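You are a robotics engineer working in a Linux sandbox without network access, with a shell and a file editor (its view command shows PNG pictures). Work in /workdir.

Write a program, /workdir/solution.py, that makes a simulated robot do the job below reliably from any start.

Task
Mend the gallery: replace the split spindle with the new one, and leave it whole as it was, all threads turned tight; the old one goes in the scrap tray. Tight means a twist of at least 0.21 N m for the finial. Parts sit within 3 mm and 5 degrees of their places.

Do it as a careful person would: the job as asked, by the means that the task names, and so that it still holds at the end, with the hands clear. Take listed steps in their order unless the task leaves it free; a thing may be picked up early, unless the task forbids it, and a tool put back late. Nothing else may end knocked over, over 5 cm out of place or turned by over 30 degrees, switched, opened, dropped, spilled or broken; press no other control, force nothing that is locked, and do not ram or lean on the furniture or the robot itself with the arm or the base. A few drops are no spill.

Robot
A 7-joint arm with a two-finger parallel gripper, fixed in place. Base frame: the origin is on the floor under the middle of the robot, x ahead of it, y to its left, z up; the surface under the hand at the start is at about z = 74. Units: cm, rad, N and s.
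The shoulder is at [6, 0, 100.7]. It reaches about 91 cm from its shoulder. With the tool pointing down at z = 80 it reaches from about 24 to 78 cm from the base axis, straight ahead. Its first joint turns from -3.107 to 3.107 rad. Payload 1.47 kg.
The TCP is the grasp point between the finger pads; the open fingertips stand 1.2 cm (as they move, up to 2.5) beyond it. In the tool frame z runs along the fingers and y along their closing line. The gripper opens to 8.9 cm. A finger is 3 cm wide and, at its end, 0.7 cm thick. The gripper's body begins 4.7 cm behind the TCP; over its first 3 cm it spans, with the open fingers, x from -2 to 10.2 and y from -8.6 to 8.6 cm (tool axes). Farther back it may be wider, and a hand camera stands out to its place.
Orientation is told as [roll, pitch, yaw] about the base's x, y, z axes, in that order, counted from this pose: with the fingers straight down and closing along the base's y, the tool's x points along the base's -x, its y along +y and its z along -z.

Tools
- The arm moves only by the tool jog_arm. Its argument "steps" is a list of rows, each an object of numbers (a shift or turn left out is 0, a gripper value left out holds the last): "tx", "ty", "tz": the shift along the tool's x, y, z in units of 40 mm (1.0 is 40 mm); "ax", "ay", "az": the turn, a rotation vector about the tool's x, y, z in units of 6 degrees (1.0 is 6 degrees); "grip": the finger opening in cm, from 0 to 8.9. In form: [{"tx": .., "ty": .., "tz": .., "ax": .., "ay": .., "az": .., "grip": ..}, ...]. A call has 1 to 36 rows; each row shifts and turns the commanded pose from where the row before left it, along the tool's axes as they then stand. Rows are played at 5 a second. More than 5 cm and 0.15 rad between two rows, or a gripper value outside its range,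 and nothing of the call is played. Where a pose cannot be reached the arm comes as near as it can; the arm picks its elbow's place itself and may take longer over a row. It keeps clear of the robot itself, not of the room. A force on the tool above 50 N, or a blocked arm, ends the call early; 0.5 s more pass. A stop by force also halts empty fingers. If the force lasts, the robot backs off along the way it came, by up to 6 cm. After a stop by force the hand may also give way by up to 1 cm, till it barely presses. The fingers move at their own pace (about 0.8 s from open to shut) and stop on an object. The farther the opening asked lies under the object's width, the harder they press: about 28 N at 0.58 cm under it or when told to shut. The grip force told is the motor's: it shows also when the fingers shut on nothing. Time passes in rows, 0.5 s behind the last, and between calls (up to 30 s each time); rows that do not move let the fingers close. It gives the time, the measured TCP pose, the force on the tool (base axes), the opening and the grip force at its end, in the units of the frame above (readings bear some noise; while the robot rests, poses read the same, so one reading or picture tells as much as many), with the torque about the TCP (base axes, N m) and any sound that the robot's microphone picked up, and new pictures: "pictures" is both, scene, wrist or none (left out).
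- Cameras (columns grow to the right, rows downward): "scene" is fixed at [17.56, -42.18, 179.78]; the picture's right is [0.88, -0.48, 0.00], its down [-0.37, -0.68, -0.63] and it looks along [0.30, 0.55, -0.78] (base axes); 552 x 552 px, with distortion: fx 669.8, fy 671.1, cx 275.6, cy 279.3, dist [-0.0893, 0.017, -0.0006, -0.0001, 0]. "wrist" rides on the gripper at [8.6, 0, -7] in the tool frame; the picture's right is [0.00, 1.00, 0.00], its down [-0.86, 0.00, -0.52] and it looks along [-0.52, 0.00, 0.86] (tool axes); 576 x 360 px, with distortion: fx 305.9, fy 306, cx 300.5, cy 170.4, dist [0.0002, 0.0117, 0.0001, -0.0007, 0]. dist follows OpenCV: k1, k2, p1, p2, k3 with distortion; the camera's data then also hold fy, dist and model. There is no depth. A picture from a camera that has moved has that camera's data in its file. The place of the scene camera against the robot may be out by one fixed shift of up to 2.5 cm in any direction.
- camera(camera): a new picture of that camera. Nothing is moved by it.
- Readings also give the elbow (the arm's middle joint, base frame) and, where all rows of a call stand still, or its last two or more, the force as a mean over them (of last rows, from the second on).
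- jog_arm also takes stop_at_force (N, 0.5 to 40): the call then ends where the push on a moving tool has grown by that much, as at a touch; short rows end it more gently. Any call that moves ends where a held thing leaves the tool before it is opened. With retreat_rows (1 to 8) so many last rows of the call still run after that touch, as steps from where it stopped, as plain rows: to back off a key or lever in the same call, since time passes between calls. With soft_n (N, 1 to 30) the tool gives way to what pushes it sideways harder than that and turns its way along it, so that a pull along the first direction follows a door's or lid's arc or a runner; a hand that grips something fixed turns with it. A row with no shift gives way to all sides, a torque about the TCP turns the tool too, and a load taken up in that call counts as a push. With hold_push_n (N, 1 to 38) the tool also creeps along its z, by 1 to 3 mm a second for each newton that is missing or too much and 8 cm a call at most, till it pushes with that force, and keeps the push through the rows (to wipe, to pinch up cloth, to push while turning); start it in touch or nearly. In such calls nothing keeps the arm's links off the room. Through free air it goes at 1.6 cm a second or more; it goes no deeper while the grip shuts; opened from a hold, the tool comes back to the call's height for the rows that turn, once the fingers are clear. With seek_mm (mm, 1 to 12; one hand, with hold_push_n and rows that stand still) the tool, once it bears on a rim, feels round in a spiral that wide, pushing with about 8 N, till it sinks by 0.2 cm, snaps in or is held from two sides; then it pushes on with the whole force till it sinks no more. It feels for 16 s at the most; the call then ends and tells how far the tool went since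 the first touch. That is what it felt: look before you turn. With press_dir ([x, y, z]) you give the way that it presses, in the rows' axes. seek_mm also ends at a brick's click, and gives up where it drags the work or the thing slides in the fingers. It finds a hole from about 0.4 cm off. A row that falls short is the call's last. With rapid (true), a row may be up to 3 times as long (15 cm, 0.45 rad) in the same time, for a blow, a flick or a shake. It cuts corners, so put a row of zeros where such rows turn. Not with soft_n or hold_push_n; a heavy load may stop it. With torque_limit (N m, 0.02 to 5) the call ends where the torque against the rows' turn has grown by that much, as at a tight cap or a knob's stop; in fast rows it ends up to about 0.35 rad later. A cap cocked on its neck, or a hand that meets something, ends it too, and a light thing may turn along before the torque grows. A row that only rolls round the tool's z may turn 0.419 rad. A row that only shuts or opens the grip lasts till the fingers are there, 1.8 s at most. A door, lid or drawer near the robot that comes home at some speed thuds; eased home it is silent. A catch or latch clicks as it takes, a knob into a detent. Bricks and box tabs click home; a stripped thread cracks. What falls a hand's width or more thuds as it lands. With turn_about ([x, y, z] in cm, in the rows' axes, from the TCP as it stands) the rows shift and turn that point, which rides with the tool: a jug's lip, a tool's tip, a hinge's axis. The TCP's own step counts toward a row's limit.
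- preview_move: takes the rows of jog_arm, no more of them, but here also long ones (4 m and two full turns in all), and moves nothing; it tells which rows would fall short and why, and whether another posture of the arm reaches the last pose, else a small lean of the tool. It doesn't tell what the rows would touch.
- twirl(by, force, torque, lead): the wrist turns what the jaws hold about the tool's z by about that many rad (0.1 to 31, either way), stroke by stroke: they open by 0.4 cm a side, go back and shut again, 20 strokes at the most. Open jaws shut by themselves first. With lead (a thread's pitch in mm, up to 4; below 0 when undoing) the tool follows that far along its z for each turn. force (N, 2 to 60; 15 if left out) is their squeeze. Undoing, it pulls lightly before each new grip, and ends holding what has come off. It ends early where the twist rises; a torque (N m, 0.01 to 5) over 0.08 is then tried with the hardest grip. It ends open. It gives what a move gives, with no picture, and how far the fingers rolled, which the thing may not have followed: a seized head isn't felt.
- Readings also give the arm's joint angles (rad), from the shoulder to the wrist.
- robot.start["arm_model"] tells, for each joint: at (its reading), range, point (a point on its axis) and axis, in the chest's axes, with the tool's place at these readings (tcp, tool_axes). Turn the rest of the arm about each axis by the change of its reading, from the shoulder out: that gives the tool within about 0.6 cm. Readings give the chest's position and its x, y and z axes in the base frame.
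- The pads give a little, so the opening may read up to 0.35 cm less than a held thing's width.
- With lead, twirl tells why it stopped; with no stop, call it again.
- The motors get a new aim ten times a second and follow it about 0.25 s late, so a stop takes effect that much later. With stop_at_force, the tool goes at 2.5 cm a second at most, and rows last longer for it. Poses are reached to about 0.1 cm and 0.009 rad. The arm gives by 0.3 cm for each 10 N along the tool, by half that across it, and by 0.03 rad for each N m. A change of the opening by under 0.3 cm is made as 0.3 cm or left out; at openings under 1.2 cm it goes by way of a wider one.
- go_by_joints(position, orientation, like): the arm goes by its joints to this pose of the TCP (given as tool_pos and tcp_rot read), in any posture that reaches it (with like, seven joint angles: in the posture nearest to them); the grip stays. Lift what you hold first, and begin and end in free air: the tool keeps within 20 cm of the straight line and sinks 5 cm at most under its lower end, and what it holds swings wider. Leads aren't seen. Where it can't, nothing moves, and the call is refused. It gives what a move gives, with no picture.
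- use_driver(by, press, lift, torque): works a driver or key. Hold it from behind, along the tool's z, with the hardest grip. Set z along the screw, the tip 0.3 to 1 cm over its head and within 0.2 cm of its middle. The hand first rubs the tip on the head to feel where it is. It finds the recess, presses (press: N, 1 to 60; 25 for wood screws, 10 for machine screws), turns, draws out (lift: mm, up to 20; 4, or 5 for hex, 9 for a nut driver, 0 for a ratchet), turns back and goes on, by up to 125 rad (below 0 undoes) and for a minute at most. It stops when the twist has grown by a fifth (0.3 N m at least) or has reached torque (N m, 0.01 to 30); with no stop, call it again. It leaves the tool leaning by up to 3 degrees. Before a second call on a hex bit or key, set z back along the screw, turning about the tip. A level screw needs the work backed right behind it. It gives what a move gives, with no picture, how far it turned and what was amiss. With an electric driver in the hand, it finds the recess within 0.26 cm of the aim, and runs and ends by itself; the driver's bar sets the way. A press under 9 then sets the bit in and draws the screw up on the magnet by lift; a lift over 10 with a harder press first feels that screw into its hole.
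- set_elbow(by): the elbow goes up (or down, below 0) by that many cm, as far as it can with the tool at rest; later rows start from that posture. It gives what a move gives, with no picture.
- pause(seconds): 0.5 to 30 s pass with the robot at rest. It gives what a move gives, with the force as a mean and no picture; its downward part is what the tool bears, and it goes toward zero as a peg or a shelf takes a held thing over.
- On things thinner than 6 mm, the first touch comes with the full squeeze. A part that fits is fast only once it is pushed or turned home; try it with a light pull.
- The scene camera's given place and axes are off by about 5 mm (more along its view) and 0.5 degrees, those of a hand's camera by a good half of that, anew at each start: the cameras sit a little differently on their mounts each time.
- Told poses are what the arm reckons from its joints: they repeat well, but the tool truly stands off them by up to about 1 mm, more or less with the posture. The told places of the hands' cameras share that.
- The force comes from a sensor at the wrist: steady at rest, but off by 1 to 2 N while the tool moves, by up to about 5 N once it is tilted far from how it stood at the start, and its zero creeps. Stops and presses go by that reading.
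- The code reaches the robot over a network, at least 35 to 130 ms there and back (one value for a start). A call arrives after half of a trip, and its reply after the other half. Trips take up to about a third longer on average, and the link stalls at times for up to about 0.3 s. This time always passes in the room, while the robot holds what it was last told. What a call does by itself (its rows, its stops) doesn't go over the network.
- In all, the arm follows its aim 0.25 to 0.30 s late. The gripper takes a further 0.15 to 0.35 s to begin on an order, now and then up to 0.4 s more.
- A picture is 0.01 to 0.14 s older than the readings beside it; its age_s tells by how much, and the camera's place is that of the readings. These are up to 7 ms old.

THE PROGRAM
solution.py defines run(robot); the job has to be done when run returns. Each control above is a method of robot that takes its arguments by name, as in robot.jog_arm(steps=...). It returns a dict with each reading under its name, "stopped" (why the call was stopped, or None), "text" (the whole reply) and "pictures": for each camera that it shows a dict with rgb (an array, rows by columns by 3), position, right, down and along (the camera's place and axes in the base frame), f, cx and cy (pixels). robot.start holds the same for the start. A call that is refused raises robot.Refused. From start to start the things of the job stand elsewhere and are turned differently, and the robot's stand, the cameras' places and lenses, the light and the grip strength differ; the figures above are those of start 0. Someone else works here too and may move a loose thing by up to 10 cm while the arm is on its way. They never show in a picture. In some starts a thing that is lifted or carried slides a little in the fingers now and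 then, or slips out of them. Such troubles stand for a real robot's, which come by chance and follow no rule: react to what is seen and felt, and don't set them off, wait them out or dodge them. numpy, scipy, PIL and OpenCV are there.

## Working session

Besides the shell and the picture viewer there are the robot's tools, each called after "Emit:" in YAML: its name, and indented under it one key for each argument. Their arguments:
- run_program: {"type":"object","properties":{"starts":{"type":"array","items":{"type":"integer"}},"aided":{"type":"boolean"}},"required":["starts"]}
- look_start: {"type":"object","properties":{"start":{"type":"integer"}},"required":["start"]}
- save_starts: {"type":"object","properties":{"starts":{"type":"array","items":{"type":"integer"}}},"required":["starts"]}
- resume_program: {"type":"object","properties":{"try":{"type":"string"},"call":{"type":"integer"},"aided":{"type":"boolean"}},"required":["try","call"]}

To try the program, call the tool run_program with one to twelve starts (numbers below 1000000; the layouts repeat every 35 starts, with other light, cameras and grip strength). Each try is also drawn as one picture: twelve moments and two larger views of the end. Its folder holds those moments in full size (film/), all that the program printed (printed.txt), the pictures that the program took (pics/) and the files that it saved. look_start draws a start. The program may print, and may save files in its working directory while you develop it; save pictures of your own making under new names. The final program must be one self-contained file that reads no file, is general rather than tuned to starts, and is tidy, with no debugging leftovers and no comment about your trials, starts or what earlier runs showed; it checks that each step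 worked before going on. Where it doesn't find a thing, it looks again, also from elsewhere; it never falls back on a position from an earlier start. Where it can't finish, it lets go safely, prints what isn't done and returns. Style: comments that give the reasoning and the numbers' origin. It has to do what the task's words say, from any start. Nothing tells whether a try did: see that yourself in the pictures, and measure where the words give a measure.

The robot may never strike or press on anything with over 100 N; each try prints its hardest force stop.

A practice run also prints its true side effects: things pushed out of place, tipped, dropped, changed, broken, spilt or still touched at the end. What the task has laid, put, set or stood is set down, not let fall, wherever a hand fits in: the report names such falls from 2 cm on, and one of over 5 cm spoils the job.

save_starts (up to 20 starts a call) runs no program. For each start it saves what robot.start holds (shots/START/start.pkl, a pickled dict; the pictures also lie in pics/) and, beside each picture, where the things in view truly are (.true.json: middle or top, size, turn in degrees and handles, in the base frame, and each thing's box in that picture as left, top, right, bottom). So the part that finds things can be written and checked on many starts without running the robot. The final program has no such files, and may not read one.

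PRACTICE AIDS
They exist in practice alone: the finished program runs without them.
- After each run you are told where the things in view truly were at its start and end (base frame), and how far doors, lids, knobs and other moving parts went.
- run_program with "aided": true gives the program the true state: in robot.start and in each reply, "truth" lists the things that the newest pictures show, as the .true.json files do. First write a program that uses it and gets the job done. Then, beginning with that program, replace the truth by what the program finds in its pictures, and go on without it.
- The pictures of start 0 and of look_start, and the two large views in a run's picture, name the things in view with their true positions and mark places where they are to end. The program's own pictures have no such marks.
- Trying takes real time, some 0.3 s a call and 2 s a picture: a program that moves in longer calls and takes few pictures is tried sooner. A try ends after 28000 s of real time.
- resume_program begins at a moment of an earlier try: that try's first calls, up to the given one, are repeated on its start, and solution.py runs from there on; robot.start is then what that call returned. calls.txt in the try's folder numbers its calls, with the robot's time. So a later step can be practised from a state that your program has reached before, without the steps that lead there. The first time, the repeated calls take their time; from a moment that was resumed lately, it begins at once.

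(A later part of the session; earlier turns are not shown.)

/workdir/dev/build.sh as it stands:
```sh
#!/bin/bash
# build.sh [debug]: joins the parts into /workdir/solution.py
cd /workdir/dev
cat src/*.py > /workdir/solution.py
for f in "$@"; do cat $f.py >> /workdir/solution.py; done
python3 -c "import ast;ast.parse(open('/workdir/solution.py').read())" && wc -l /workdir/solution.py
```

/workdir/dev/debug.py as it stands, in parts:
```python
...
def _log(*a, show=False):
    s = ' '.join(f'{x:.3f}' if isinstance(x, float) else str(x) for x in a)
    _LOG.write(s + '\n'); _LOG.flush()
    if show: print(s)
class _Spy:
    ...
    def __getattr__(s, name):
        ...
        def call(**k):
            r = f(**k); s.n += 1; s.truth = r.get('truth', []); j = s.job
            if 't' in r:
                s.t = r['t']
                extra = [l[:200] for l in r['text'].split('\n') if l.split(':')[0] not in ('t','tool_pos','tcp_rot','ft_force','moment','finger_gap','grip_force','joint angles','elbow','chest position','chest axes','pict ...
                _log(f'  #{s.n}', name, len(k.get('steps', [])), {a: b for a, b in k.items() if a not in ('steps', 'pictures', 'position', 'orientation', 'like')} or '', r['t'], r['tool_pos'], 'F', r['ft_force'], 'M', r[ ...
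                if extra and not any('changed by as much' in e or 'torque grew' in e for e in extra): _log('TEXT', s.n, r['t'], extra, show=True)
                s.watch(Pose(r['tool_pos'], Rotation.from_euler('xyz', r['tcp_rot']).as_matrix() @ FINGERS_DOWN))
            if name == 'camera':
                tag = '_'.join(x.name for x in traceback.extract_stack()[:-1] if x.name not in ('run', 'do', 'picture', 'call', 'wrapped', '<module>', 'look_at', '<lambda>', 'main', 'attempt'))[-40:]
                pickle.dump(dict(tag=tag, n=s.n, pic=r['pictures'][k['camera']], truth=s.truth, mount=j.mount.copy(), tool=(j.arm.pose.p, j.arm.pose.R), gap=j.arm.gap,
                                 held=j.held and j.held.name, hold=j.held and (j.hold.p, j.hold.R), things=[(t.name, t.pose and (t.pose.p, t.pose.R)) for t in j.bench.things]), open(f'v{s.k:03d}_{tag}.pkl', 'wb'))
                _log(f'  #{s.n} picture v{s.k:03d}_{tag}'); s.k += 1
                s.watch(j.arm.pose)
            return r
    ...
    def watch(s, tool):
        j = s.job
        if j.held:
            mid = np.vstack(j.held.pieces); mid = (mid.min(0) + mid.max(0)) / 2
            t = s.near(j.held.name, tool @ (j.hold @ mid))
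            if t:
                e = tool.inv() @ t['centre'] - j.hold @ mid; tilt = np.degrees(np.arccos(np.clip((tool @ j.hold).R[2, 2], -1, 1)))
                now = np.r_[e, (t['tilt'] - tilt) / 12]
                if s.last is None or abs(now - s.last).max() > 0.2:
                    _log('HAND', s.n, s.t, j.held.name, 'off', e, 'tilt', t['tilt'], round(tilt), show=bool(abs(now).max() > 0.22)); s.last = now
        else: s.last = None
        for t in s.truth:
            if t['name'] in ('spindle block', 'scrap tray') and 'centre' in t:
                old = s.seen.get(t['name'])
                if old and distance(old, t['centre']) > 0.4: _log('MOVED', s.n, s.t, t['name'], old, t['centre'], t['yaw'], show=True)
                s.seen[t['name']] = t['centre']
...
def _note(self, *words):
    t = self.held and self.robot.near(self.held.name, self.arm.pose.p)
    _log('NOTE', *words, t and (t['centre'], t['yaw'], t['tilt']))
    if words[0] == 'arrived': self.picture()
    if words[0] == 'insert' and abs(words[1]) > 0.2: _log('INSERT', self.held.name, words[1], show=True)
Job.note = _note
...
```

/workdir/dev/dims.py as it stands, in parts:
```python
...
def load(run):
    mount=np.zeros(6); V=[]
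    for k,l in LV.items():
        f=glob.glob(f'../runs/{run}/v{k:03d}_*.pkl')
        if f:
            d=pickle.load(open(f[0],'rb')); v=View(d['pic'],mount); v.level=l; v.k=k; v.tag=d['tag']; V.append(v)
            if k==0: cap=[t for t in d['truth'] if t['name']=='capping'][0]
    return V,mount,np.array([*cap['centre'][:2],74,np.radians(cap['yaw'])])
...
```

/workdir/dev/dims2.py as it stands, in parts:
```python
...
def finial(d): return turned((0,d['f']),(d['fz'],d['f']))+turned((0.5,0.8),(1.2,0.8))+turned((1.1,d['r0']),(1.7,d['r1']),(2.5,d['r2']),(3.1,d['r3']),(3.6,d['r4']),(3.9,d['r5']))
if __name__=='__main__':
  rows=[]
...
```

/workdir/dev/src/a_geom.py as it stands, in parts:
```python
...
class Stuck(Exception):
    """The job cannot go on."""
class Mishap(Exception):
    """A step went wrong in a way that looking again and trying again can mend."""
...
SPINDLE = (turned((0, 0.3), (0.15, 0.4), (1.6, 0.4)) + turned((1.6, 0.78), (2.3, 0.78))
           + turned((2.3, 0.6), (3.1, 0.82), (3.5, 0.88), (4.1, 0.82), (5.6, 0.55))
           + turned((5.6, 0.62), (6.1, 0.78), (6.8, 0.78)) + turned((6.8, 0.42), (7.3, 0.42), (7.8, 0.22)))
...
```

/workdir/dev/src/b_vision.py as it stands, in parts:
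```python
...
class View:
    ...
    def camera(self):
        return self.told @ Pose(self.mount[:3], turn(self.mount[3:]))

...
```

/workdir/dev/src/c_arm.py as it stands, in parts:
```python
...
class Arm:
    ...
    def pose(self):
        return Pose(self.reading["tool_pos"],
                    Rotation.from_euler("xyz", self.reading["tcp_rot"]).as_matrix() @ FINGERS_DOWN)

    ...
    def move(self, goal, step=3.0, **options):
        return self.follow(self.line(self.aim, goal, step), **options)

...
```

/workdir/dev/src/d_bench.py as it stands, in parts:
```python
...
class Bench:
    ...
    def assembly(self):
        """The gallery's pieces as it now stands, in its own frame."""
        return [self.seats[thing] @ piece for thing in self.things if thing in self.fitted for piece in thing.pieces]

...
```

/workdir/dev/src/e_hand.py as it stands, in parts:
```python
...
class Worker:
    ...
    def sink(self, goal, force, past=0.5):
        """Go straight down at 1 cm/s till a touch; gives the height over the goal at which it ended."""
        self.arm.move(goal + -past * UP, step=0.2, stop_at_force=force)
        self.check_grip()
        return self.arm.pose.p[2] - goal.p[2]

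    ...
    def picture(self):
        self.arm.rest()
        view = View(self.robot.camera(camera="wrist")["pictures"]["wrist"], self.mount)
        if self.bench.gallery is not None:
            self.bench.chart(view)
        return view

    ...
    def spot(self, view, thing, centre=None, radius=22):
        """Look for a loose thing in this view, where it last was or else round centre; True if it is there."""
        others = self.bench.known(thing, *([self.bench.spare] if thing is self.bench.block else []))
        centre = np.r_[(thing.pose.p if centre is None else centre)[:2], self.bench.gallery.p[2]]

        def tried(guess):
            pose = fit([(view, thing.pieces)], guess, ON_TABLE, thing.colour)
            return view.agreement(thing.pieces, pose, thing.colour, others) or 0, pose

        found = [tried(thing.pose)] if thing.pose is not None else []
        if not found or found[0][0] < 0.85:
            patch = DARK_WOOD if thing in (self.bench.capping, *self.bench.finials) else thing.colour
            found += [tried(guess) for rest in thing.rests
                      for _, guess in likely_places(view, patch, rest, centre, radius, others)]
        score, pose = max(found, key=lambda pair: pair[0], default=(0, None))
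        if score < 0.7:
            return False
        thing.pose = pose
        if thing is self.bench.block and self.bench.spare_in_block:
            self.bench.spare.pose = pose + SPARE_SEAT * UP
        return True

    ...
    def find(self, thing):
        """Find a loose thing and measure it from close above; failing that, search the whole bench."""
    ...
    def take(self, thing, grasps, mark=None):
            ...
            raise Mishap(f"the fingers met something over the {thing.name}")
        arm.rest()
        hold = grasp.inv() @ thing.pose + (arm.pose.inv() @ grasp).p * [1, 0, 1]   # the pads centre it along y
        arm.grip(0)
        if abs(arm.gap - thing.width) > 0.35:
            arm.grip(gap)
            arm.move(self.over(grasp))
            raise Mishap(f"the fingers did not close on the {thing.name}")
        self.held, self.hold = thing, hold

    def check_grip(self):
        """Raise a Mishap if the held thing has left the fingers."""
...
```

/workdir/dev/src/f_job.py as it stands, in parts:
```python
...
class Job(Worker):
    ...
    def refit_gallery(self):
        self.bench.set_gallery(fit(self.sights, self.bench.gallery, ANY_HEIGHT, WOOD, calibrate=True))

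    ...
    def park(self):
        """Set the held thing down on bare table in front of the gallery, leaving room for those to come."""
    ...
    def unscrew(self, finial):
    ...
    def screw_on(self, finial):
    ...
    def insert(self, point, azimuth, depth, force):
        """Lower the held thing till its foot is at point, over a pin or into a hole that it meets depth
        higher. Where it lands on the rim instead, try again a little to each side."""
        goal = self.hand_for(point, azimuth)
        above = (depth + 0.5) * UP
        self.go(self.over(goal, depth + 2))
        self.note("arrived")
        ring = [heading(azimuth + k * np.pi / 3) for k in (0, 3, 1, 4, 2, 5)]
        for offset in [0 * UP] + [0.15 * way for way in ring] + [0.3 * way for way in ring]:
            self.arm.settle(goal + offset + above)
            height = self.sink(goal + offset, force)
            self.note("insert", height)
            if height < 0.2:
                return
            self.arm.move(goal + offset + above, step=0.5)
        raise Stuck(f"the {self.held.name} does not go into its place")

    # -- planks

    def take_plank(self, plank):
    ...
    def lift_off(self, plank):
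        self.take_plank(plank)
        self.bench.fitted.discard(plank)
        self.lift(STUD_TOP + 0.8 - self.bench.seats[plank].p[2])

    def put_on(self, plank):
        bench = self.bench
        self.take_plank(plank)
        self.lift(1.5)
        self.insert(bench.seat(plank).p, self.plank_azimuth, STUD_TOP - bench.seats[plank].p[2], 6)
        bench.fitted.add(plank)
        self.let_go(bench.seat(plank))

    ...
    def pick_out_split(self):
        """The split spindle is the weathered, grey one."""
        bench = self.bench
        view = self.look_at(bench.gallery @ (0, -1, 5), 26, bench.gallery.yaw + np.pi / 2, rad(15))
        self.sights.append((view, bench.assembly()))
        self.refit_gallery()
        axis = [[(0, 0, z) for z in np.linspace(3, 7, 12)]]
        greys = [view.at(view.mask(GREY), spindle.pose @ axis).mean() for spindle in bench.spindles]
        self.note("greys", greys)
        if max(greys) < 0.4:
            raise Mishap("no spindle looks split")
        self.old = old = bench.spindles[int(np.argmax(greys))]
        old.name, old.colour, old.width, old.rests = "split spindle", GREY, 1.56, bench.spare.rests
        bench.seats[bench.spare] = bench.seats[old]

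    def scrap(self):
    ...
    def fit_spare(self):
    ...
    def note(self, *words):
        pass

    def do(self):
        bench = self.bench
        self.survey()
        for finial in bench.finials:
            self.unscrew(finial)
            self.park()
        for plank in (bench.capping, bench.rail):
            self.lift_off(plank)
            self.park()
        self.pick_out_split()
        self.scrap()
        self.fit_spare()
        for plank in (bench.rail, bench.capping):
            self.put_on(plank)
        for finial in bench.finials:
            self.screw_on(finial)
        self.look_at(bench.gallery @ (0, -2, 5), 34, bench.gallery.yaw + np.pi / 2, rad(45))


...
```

View /tmp/m.png

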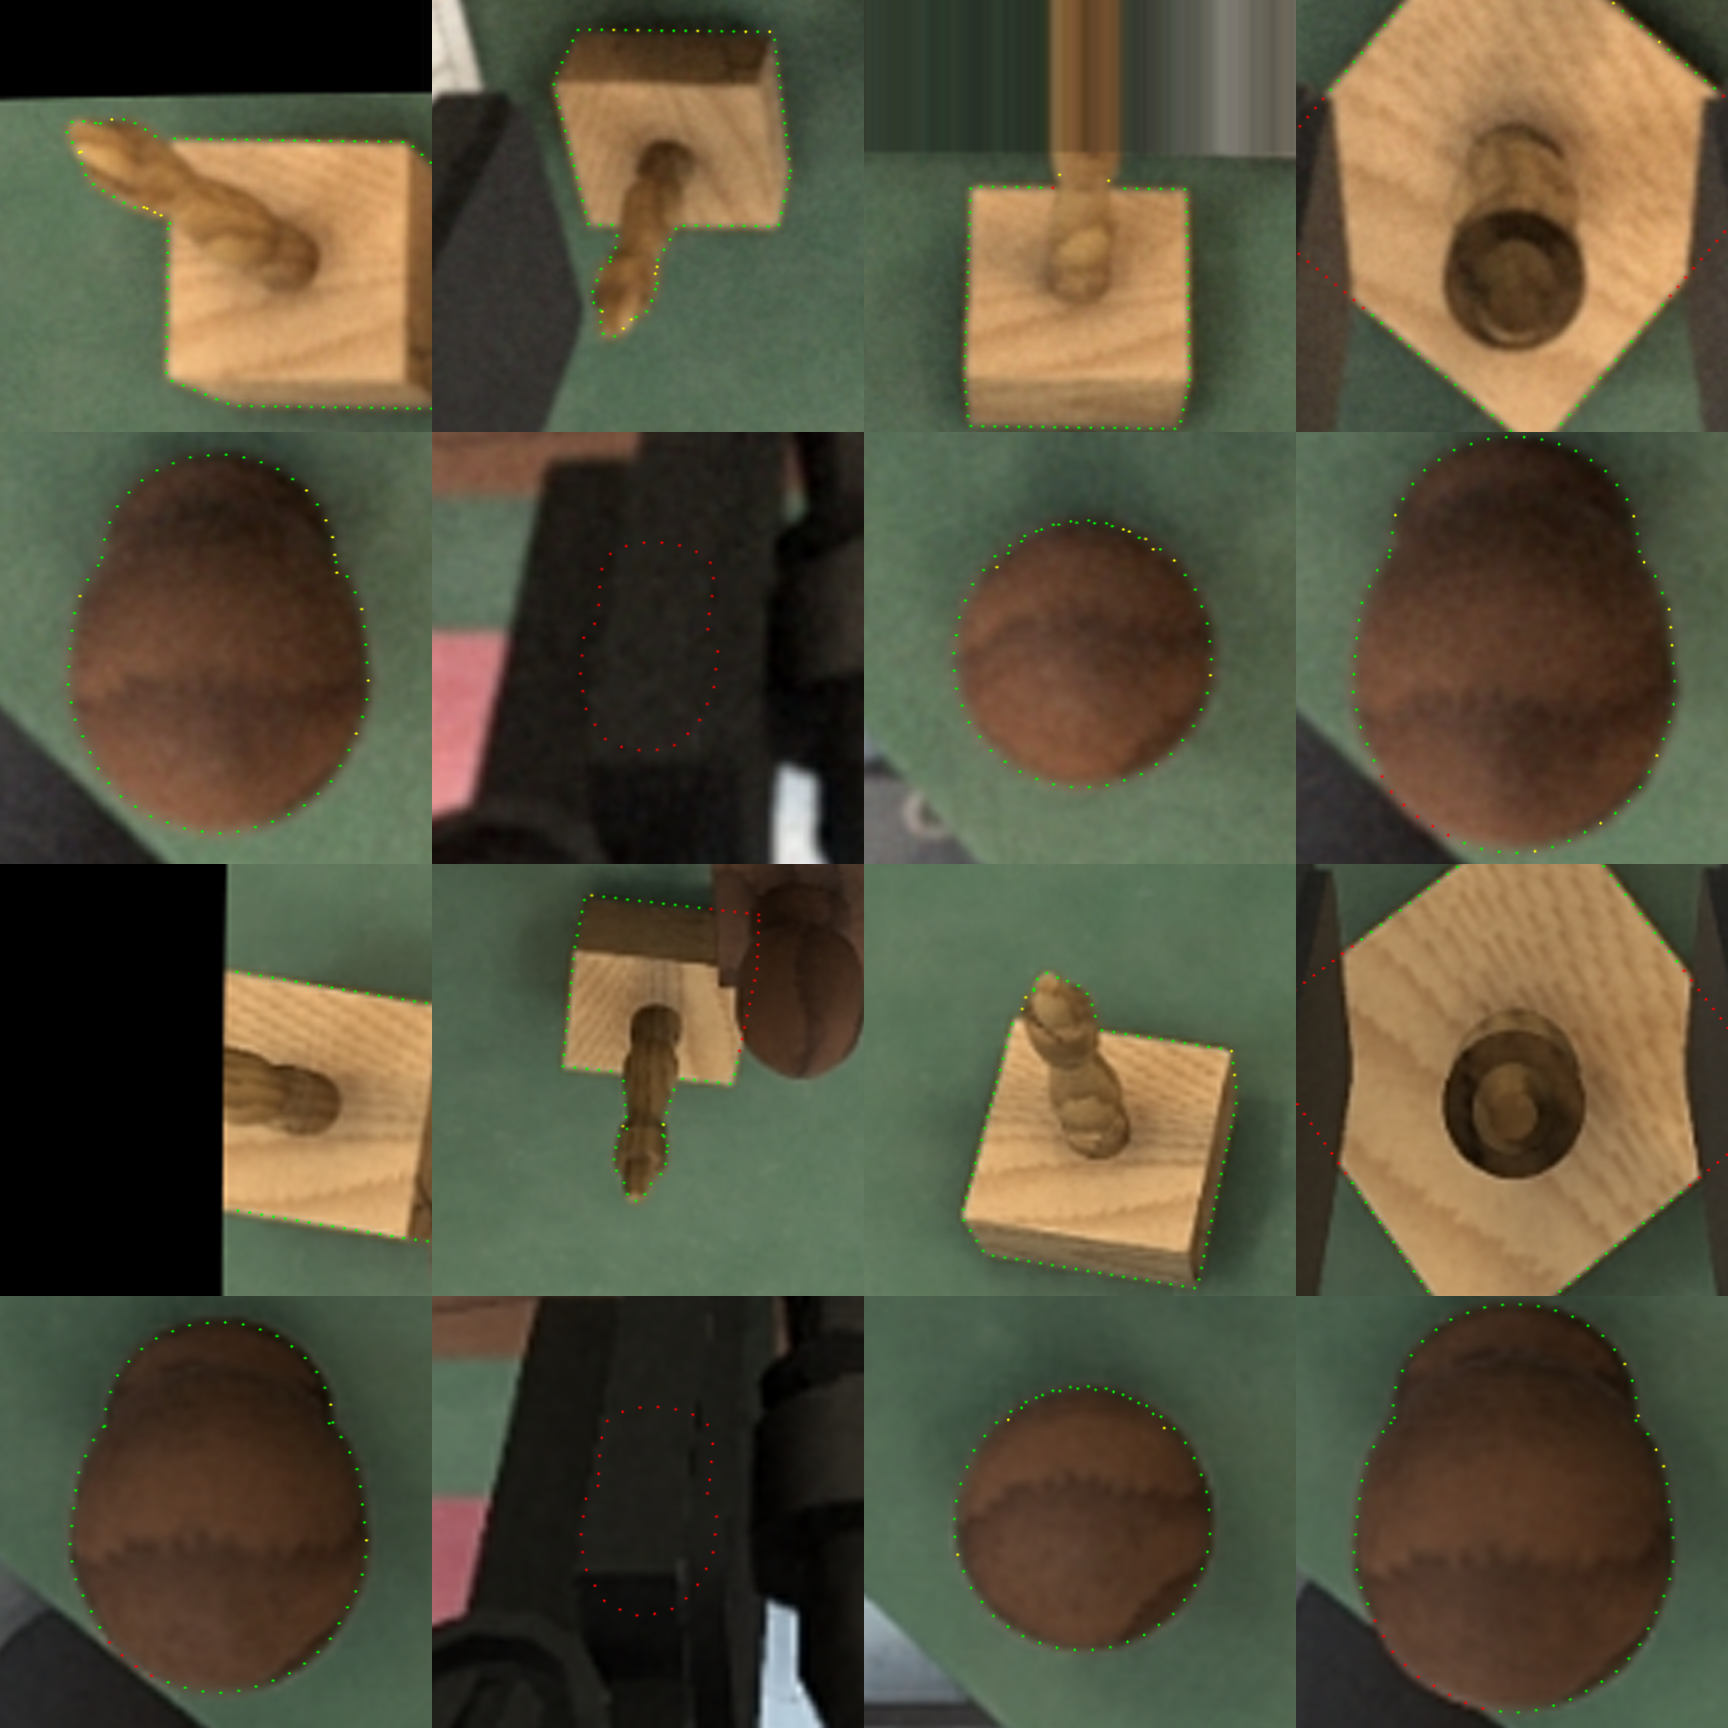

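```bash
cd /workdir/dev; cat > vm.py <<'E'
import sys,pickle,cv2,numpy as np
def vm(files,cols,scale,out='/tmp/m.png'):
    ims=[]
    for f in files:
        d=pickle.load(open(f,'rb')); im=np.asarray(d['pic']['rgb'])[...,::-1].astype(np.uint8)
        s=min(576/im.shape[1],360/im.shape[0]); im=cv2.resize(im,None,fx=s,fy=s)
        c=np.zeros((360,576,3),np.uint8); c[:im.shape[0],:im.shape[1]]=im
        c=cv2.resize(c,None,fx=scale,fy=scale,interpolation=cv2.INTER_CUBIC)
        p=f.split('/'); cv2.putText(c,p[-2][-9:]+' '+p[-1][:4]+' '+p[-1][-22:-4],(4,14),0,0.45,(0,255,255),1); ims.append(c)
    while len(ims)%cols: ims.append(ims[0]*0)
    cv2.imwrite(out,np.vstack([np.hstack(ims[i:i+cols]) for i in range(0,len(ims),cols)]))
if __name__=='__main__': vm(sys.argv[3:],int(sys.argv[1]),float(sys.argv[2]))
E
cd /workdir/runs; python3 ../dev/vm.py 3 1.0 014_start1/v023*.pkl 014_start1/v024*.pkl 014_start1/v025*.pkl 014_start23/v008*.pkl 014_start1/v008*.pkl 014_start23/v009*.pkl 014_start23/v012*.pkl 014_start23/v016*.pkl 014_start23/v017*.pkl; python3 - <<'E'
import pickle,glob
for f in sorted(glob.glob('/workdir/runs/014_start23/v00[89]*.pkl')+glob.glob('/workdir/runs/014_start23/v01[0-9]*.pkl')):
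    d=pickle.load(open(f,'rb'))
    print(f[-30:],d['tool'][0],[(t['name'],t.get('centre'),t.get('yaw'),t.get('tilt')) for t in d['truth'] if t['name'] in('capping',)])
E
```

```text
as_main__run_code_lift_off.pkl [62.93 31.03 88.42] [('capping', [63.0, 31.0, 87.3], -90.0, 2)]
as_main__run_code_lift_off.pkl [63.06 31.06 88.4 ] [('capping', [45.1, 24.9, 74.6], -90.0, 0)]
n__run_code_pick_out_split.pkl [62.86 31.03 94.88] [('capping', [45.1, 24.9, 74.6], -90.0, 0)]
de_scrap_find_look_down_on.pkl [63.46  1.04 95.98] [('capping', [45.1, 24.9, 74.6], -90.0, 0)]
le_as_main__run_code_scrap.pkl [62.92 25.95 83.63] [('capping', [45.1, 24.9, 74.6], -90.0, 0)]
main__run_code_scrap__note.pkl [64.37  0.96 83.31] [('capping', [45.1, 24.9, 74.6], -90.0, 0)]
are_take_find_look_down_on.pkl [65.4  56.33 88.4 ] [('capping', [45.1, 24.9, 74.6], -90.0, 0)]
n__run_code_fit_spare_take.pkl [67.93 58.91 86.92] [('capping', [45.1, 24.9, 74.6], -90.0, 0)]
s_main__run_code_fit_spare.pkl [67.89 58.86 83.61] [('capping', [45.1, 24.9, 74.6], -90.0, 0)]
ode_fit_spare_insert__note.pkl [63.03 25.99 85.02] [('capping', [45.1, 24.9, 74.6], -90.0, 0)]
ank_take_find_look_down_on.pkl [49.36 25.03 90.11] [('capping', [45.1, 24.9, 74.6], -90.0, 0)]
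n_module_as_main__run_code.pkl [49.36 25.03 90.11] [('capping', [45.1, 24.9, 74.6], -90.0, 0)]
```

View /tmp/m.png

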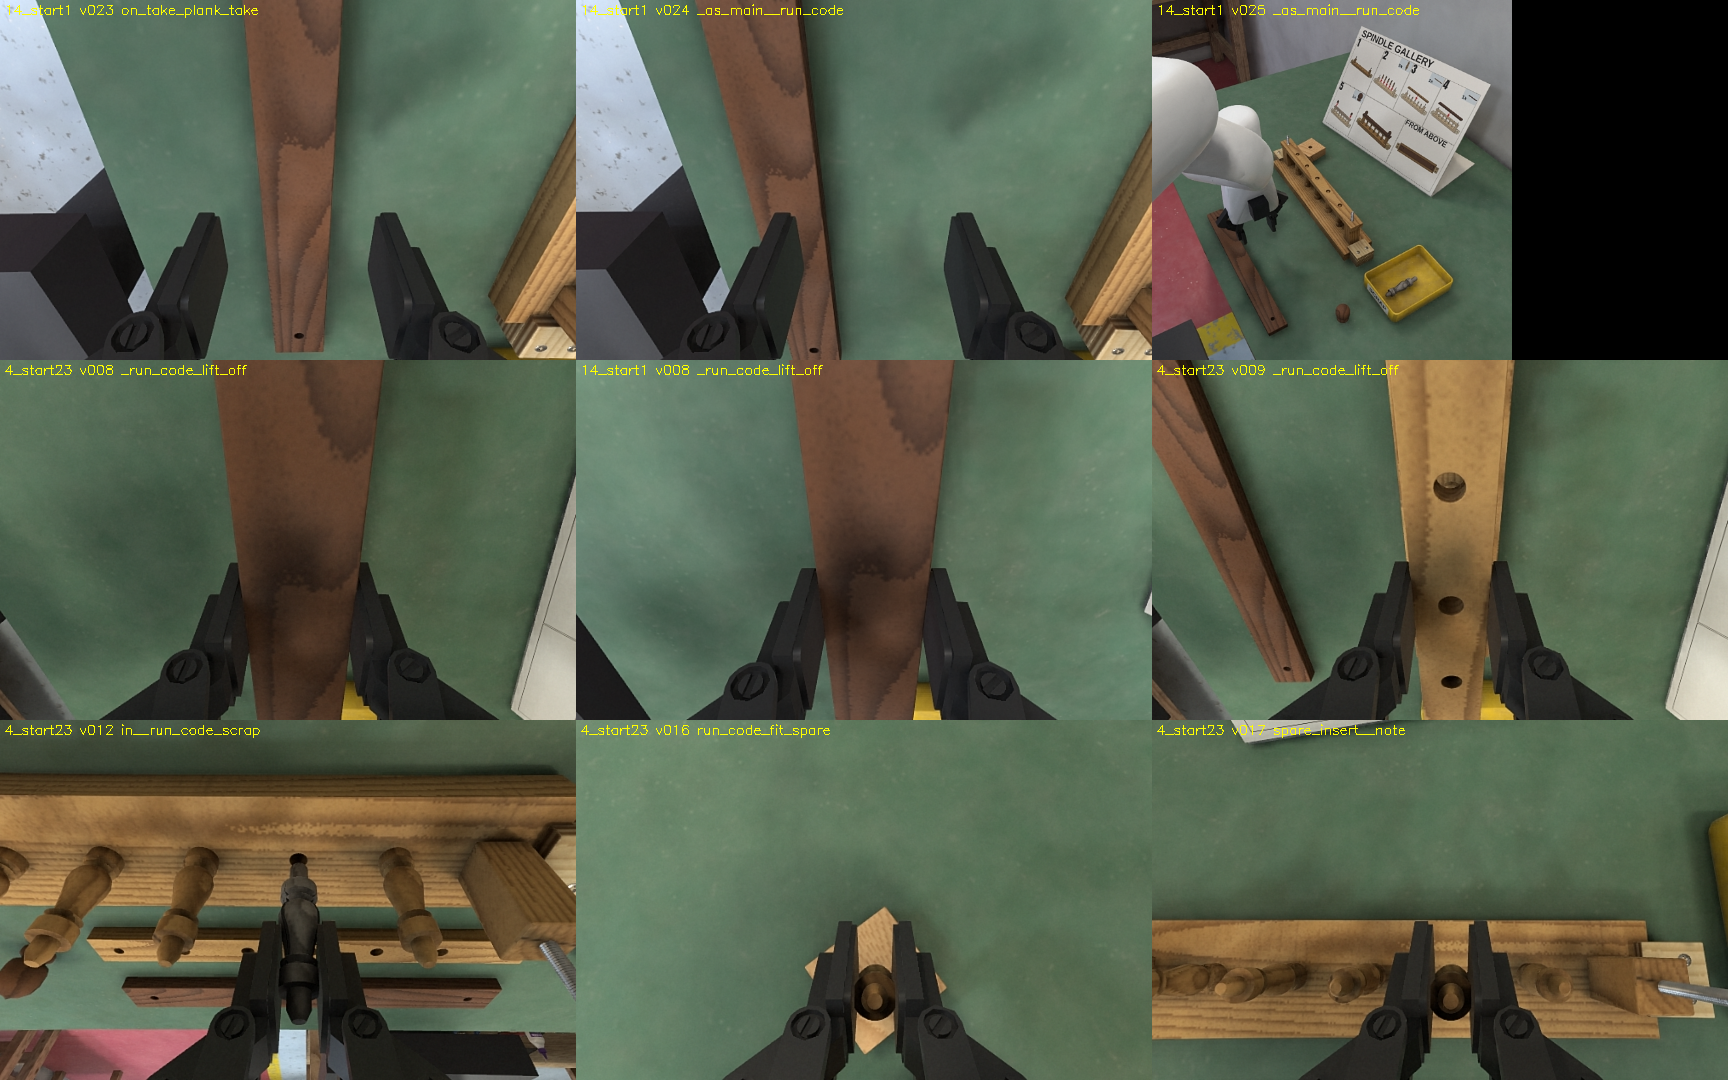

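```bash
cd /workdir/dev; python3 - <<'E'
import re
def sub(f,a,b,c=1):
    s=open(f).read(); assert a in s,(f,a); open(f,'w').write(s.replace(a,b,c))
J='src/f_job.py'; H='src/e_hand.py'
sub(J,"""        self.sights.append((view, bench.assembly()))
        self.refit_gallery()
        axis""","        axis")
sub(H,"""        if score < 0.7:
            return False""","""        if score < 0.8:
            return False""")
sub(J,"""            height = self.sink(goal + offset, force)
            self.note("insert", height)
            if height < 0.2:
                return
            self.arm.move(goal + offset + above, step=0.5)
        raise Stuck(f"the {self.held.name} does not go into its place")""","""            height = self.sink(goal + offset, force)
            if 0.2 <= height < depth - 0.3:   # in, but rubbing on one side
                self.note("rubs", height)
                height = self.sink(goal + offset, force + 5)
            self.note("insert", height)
            if height < 0.2:
                return
            self.arm.move(goal + offset + above, step=0.5)
        raise Mishap(f"the {self.held.name} does not go into its place")""")
sub(J,"""        for finial in bench.finials:
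            self.unscrew(finial)
            self.park()
        for plank in (bench.capping, bench.rail):
            self.lift_off(plank)
            self.park()
        self.pick_out_split()
        self.scrap()
        self.fit_spare()
        for plank in (bench.rail, bench.capping):
            self.put_on(plank)
        for finial in bench.finials:
            self.screw_on(finial)
""","""        for thing in (*bench.finials, bench.capping, bench.rail):
            self.attempt(self.remove, thing)
        self.attempt(self.pick_out_split)
        self.attempt(self.scrap)
        self.attempt(self.fit_spare)
        for plank in (bench.rail, bench.capping):
            self.attempt(self.put_on, plank)
        for finial in bench.finials:
            self.attempt(self.screw_on, finial)
""")
sub(J,"""    def do(self):""","""    def remove(self, thing):
        if thing in self.bench.fitted:
            (self.unscrew if thing in self.bench.finials else self.lift_off)(thing)
        if self.held:
            self.park()
        else:
            self.find(thing)

    def attempt(self, step, *things):
        for _ in range(3):
            try:
                return step(*things)
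            except Mishap as mishap:
                self.note("mishap", mishap)
                if self.held and self.held.pieces is SPINDLE:
                    raise
                if self.held:
                    self.park()
        raise Stuck("no")

    def do(self):""")
sub(H,"""        self.held, self.hold = thing, hold
""","""        self.held, self.hold = thing, hold
        self.note("gripped")
""")
D='debug.py'
sub(D,"""    if words[0] == 'arrived': self.picture()
""","""    if words[0] in ('arrived', 'gripped'): self.picture()
    if words[0] == 'mishap':
        _log('MISHAP', self.robot.n, self.robot.t, words[1], self.arm.pose.p, show=True); self.picture(); self.robot.camera(camera='scene')
        _log('TRUTH', [(t['name'], t['centre'], t['yaw'], t['tilt']) for t in self.robot.truth if t['name'] in ('finial', 'capping', 'top rail', 'spindle', 'split spindle')])
""")
sub(D,"('run', 'do', 'picture', 'call', 'wrapped', '<module>', 'look_at', '<lambda>', 'main', 'attempt')","('run', 'do', 'picture', 'call', 'wrapped', '<module>', 'look_at', '<lambda>', 'main', 'attempt', '_run_module_as_main', '_run_code', 'run_path', '_run_module_code')")
sub(D,"if words[0] == 'insert' and abs(words[1]) > 0.2:","if words[0] == 'insert' and not -0.3 < words[1] < 0.2:")
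sub(D,"""            if t['name'] in ('spindle block', 'scrap tray') and""","""            if t['name'] in ('spindle block', 'scrap tray') and""")
E
./build.sh debug
```

```text
1237 /workdir/solution.py
```

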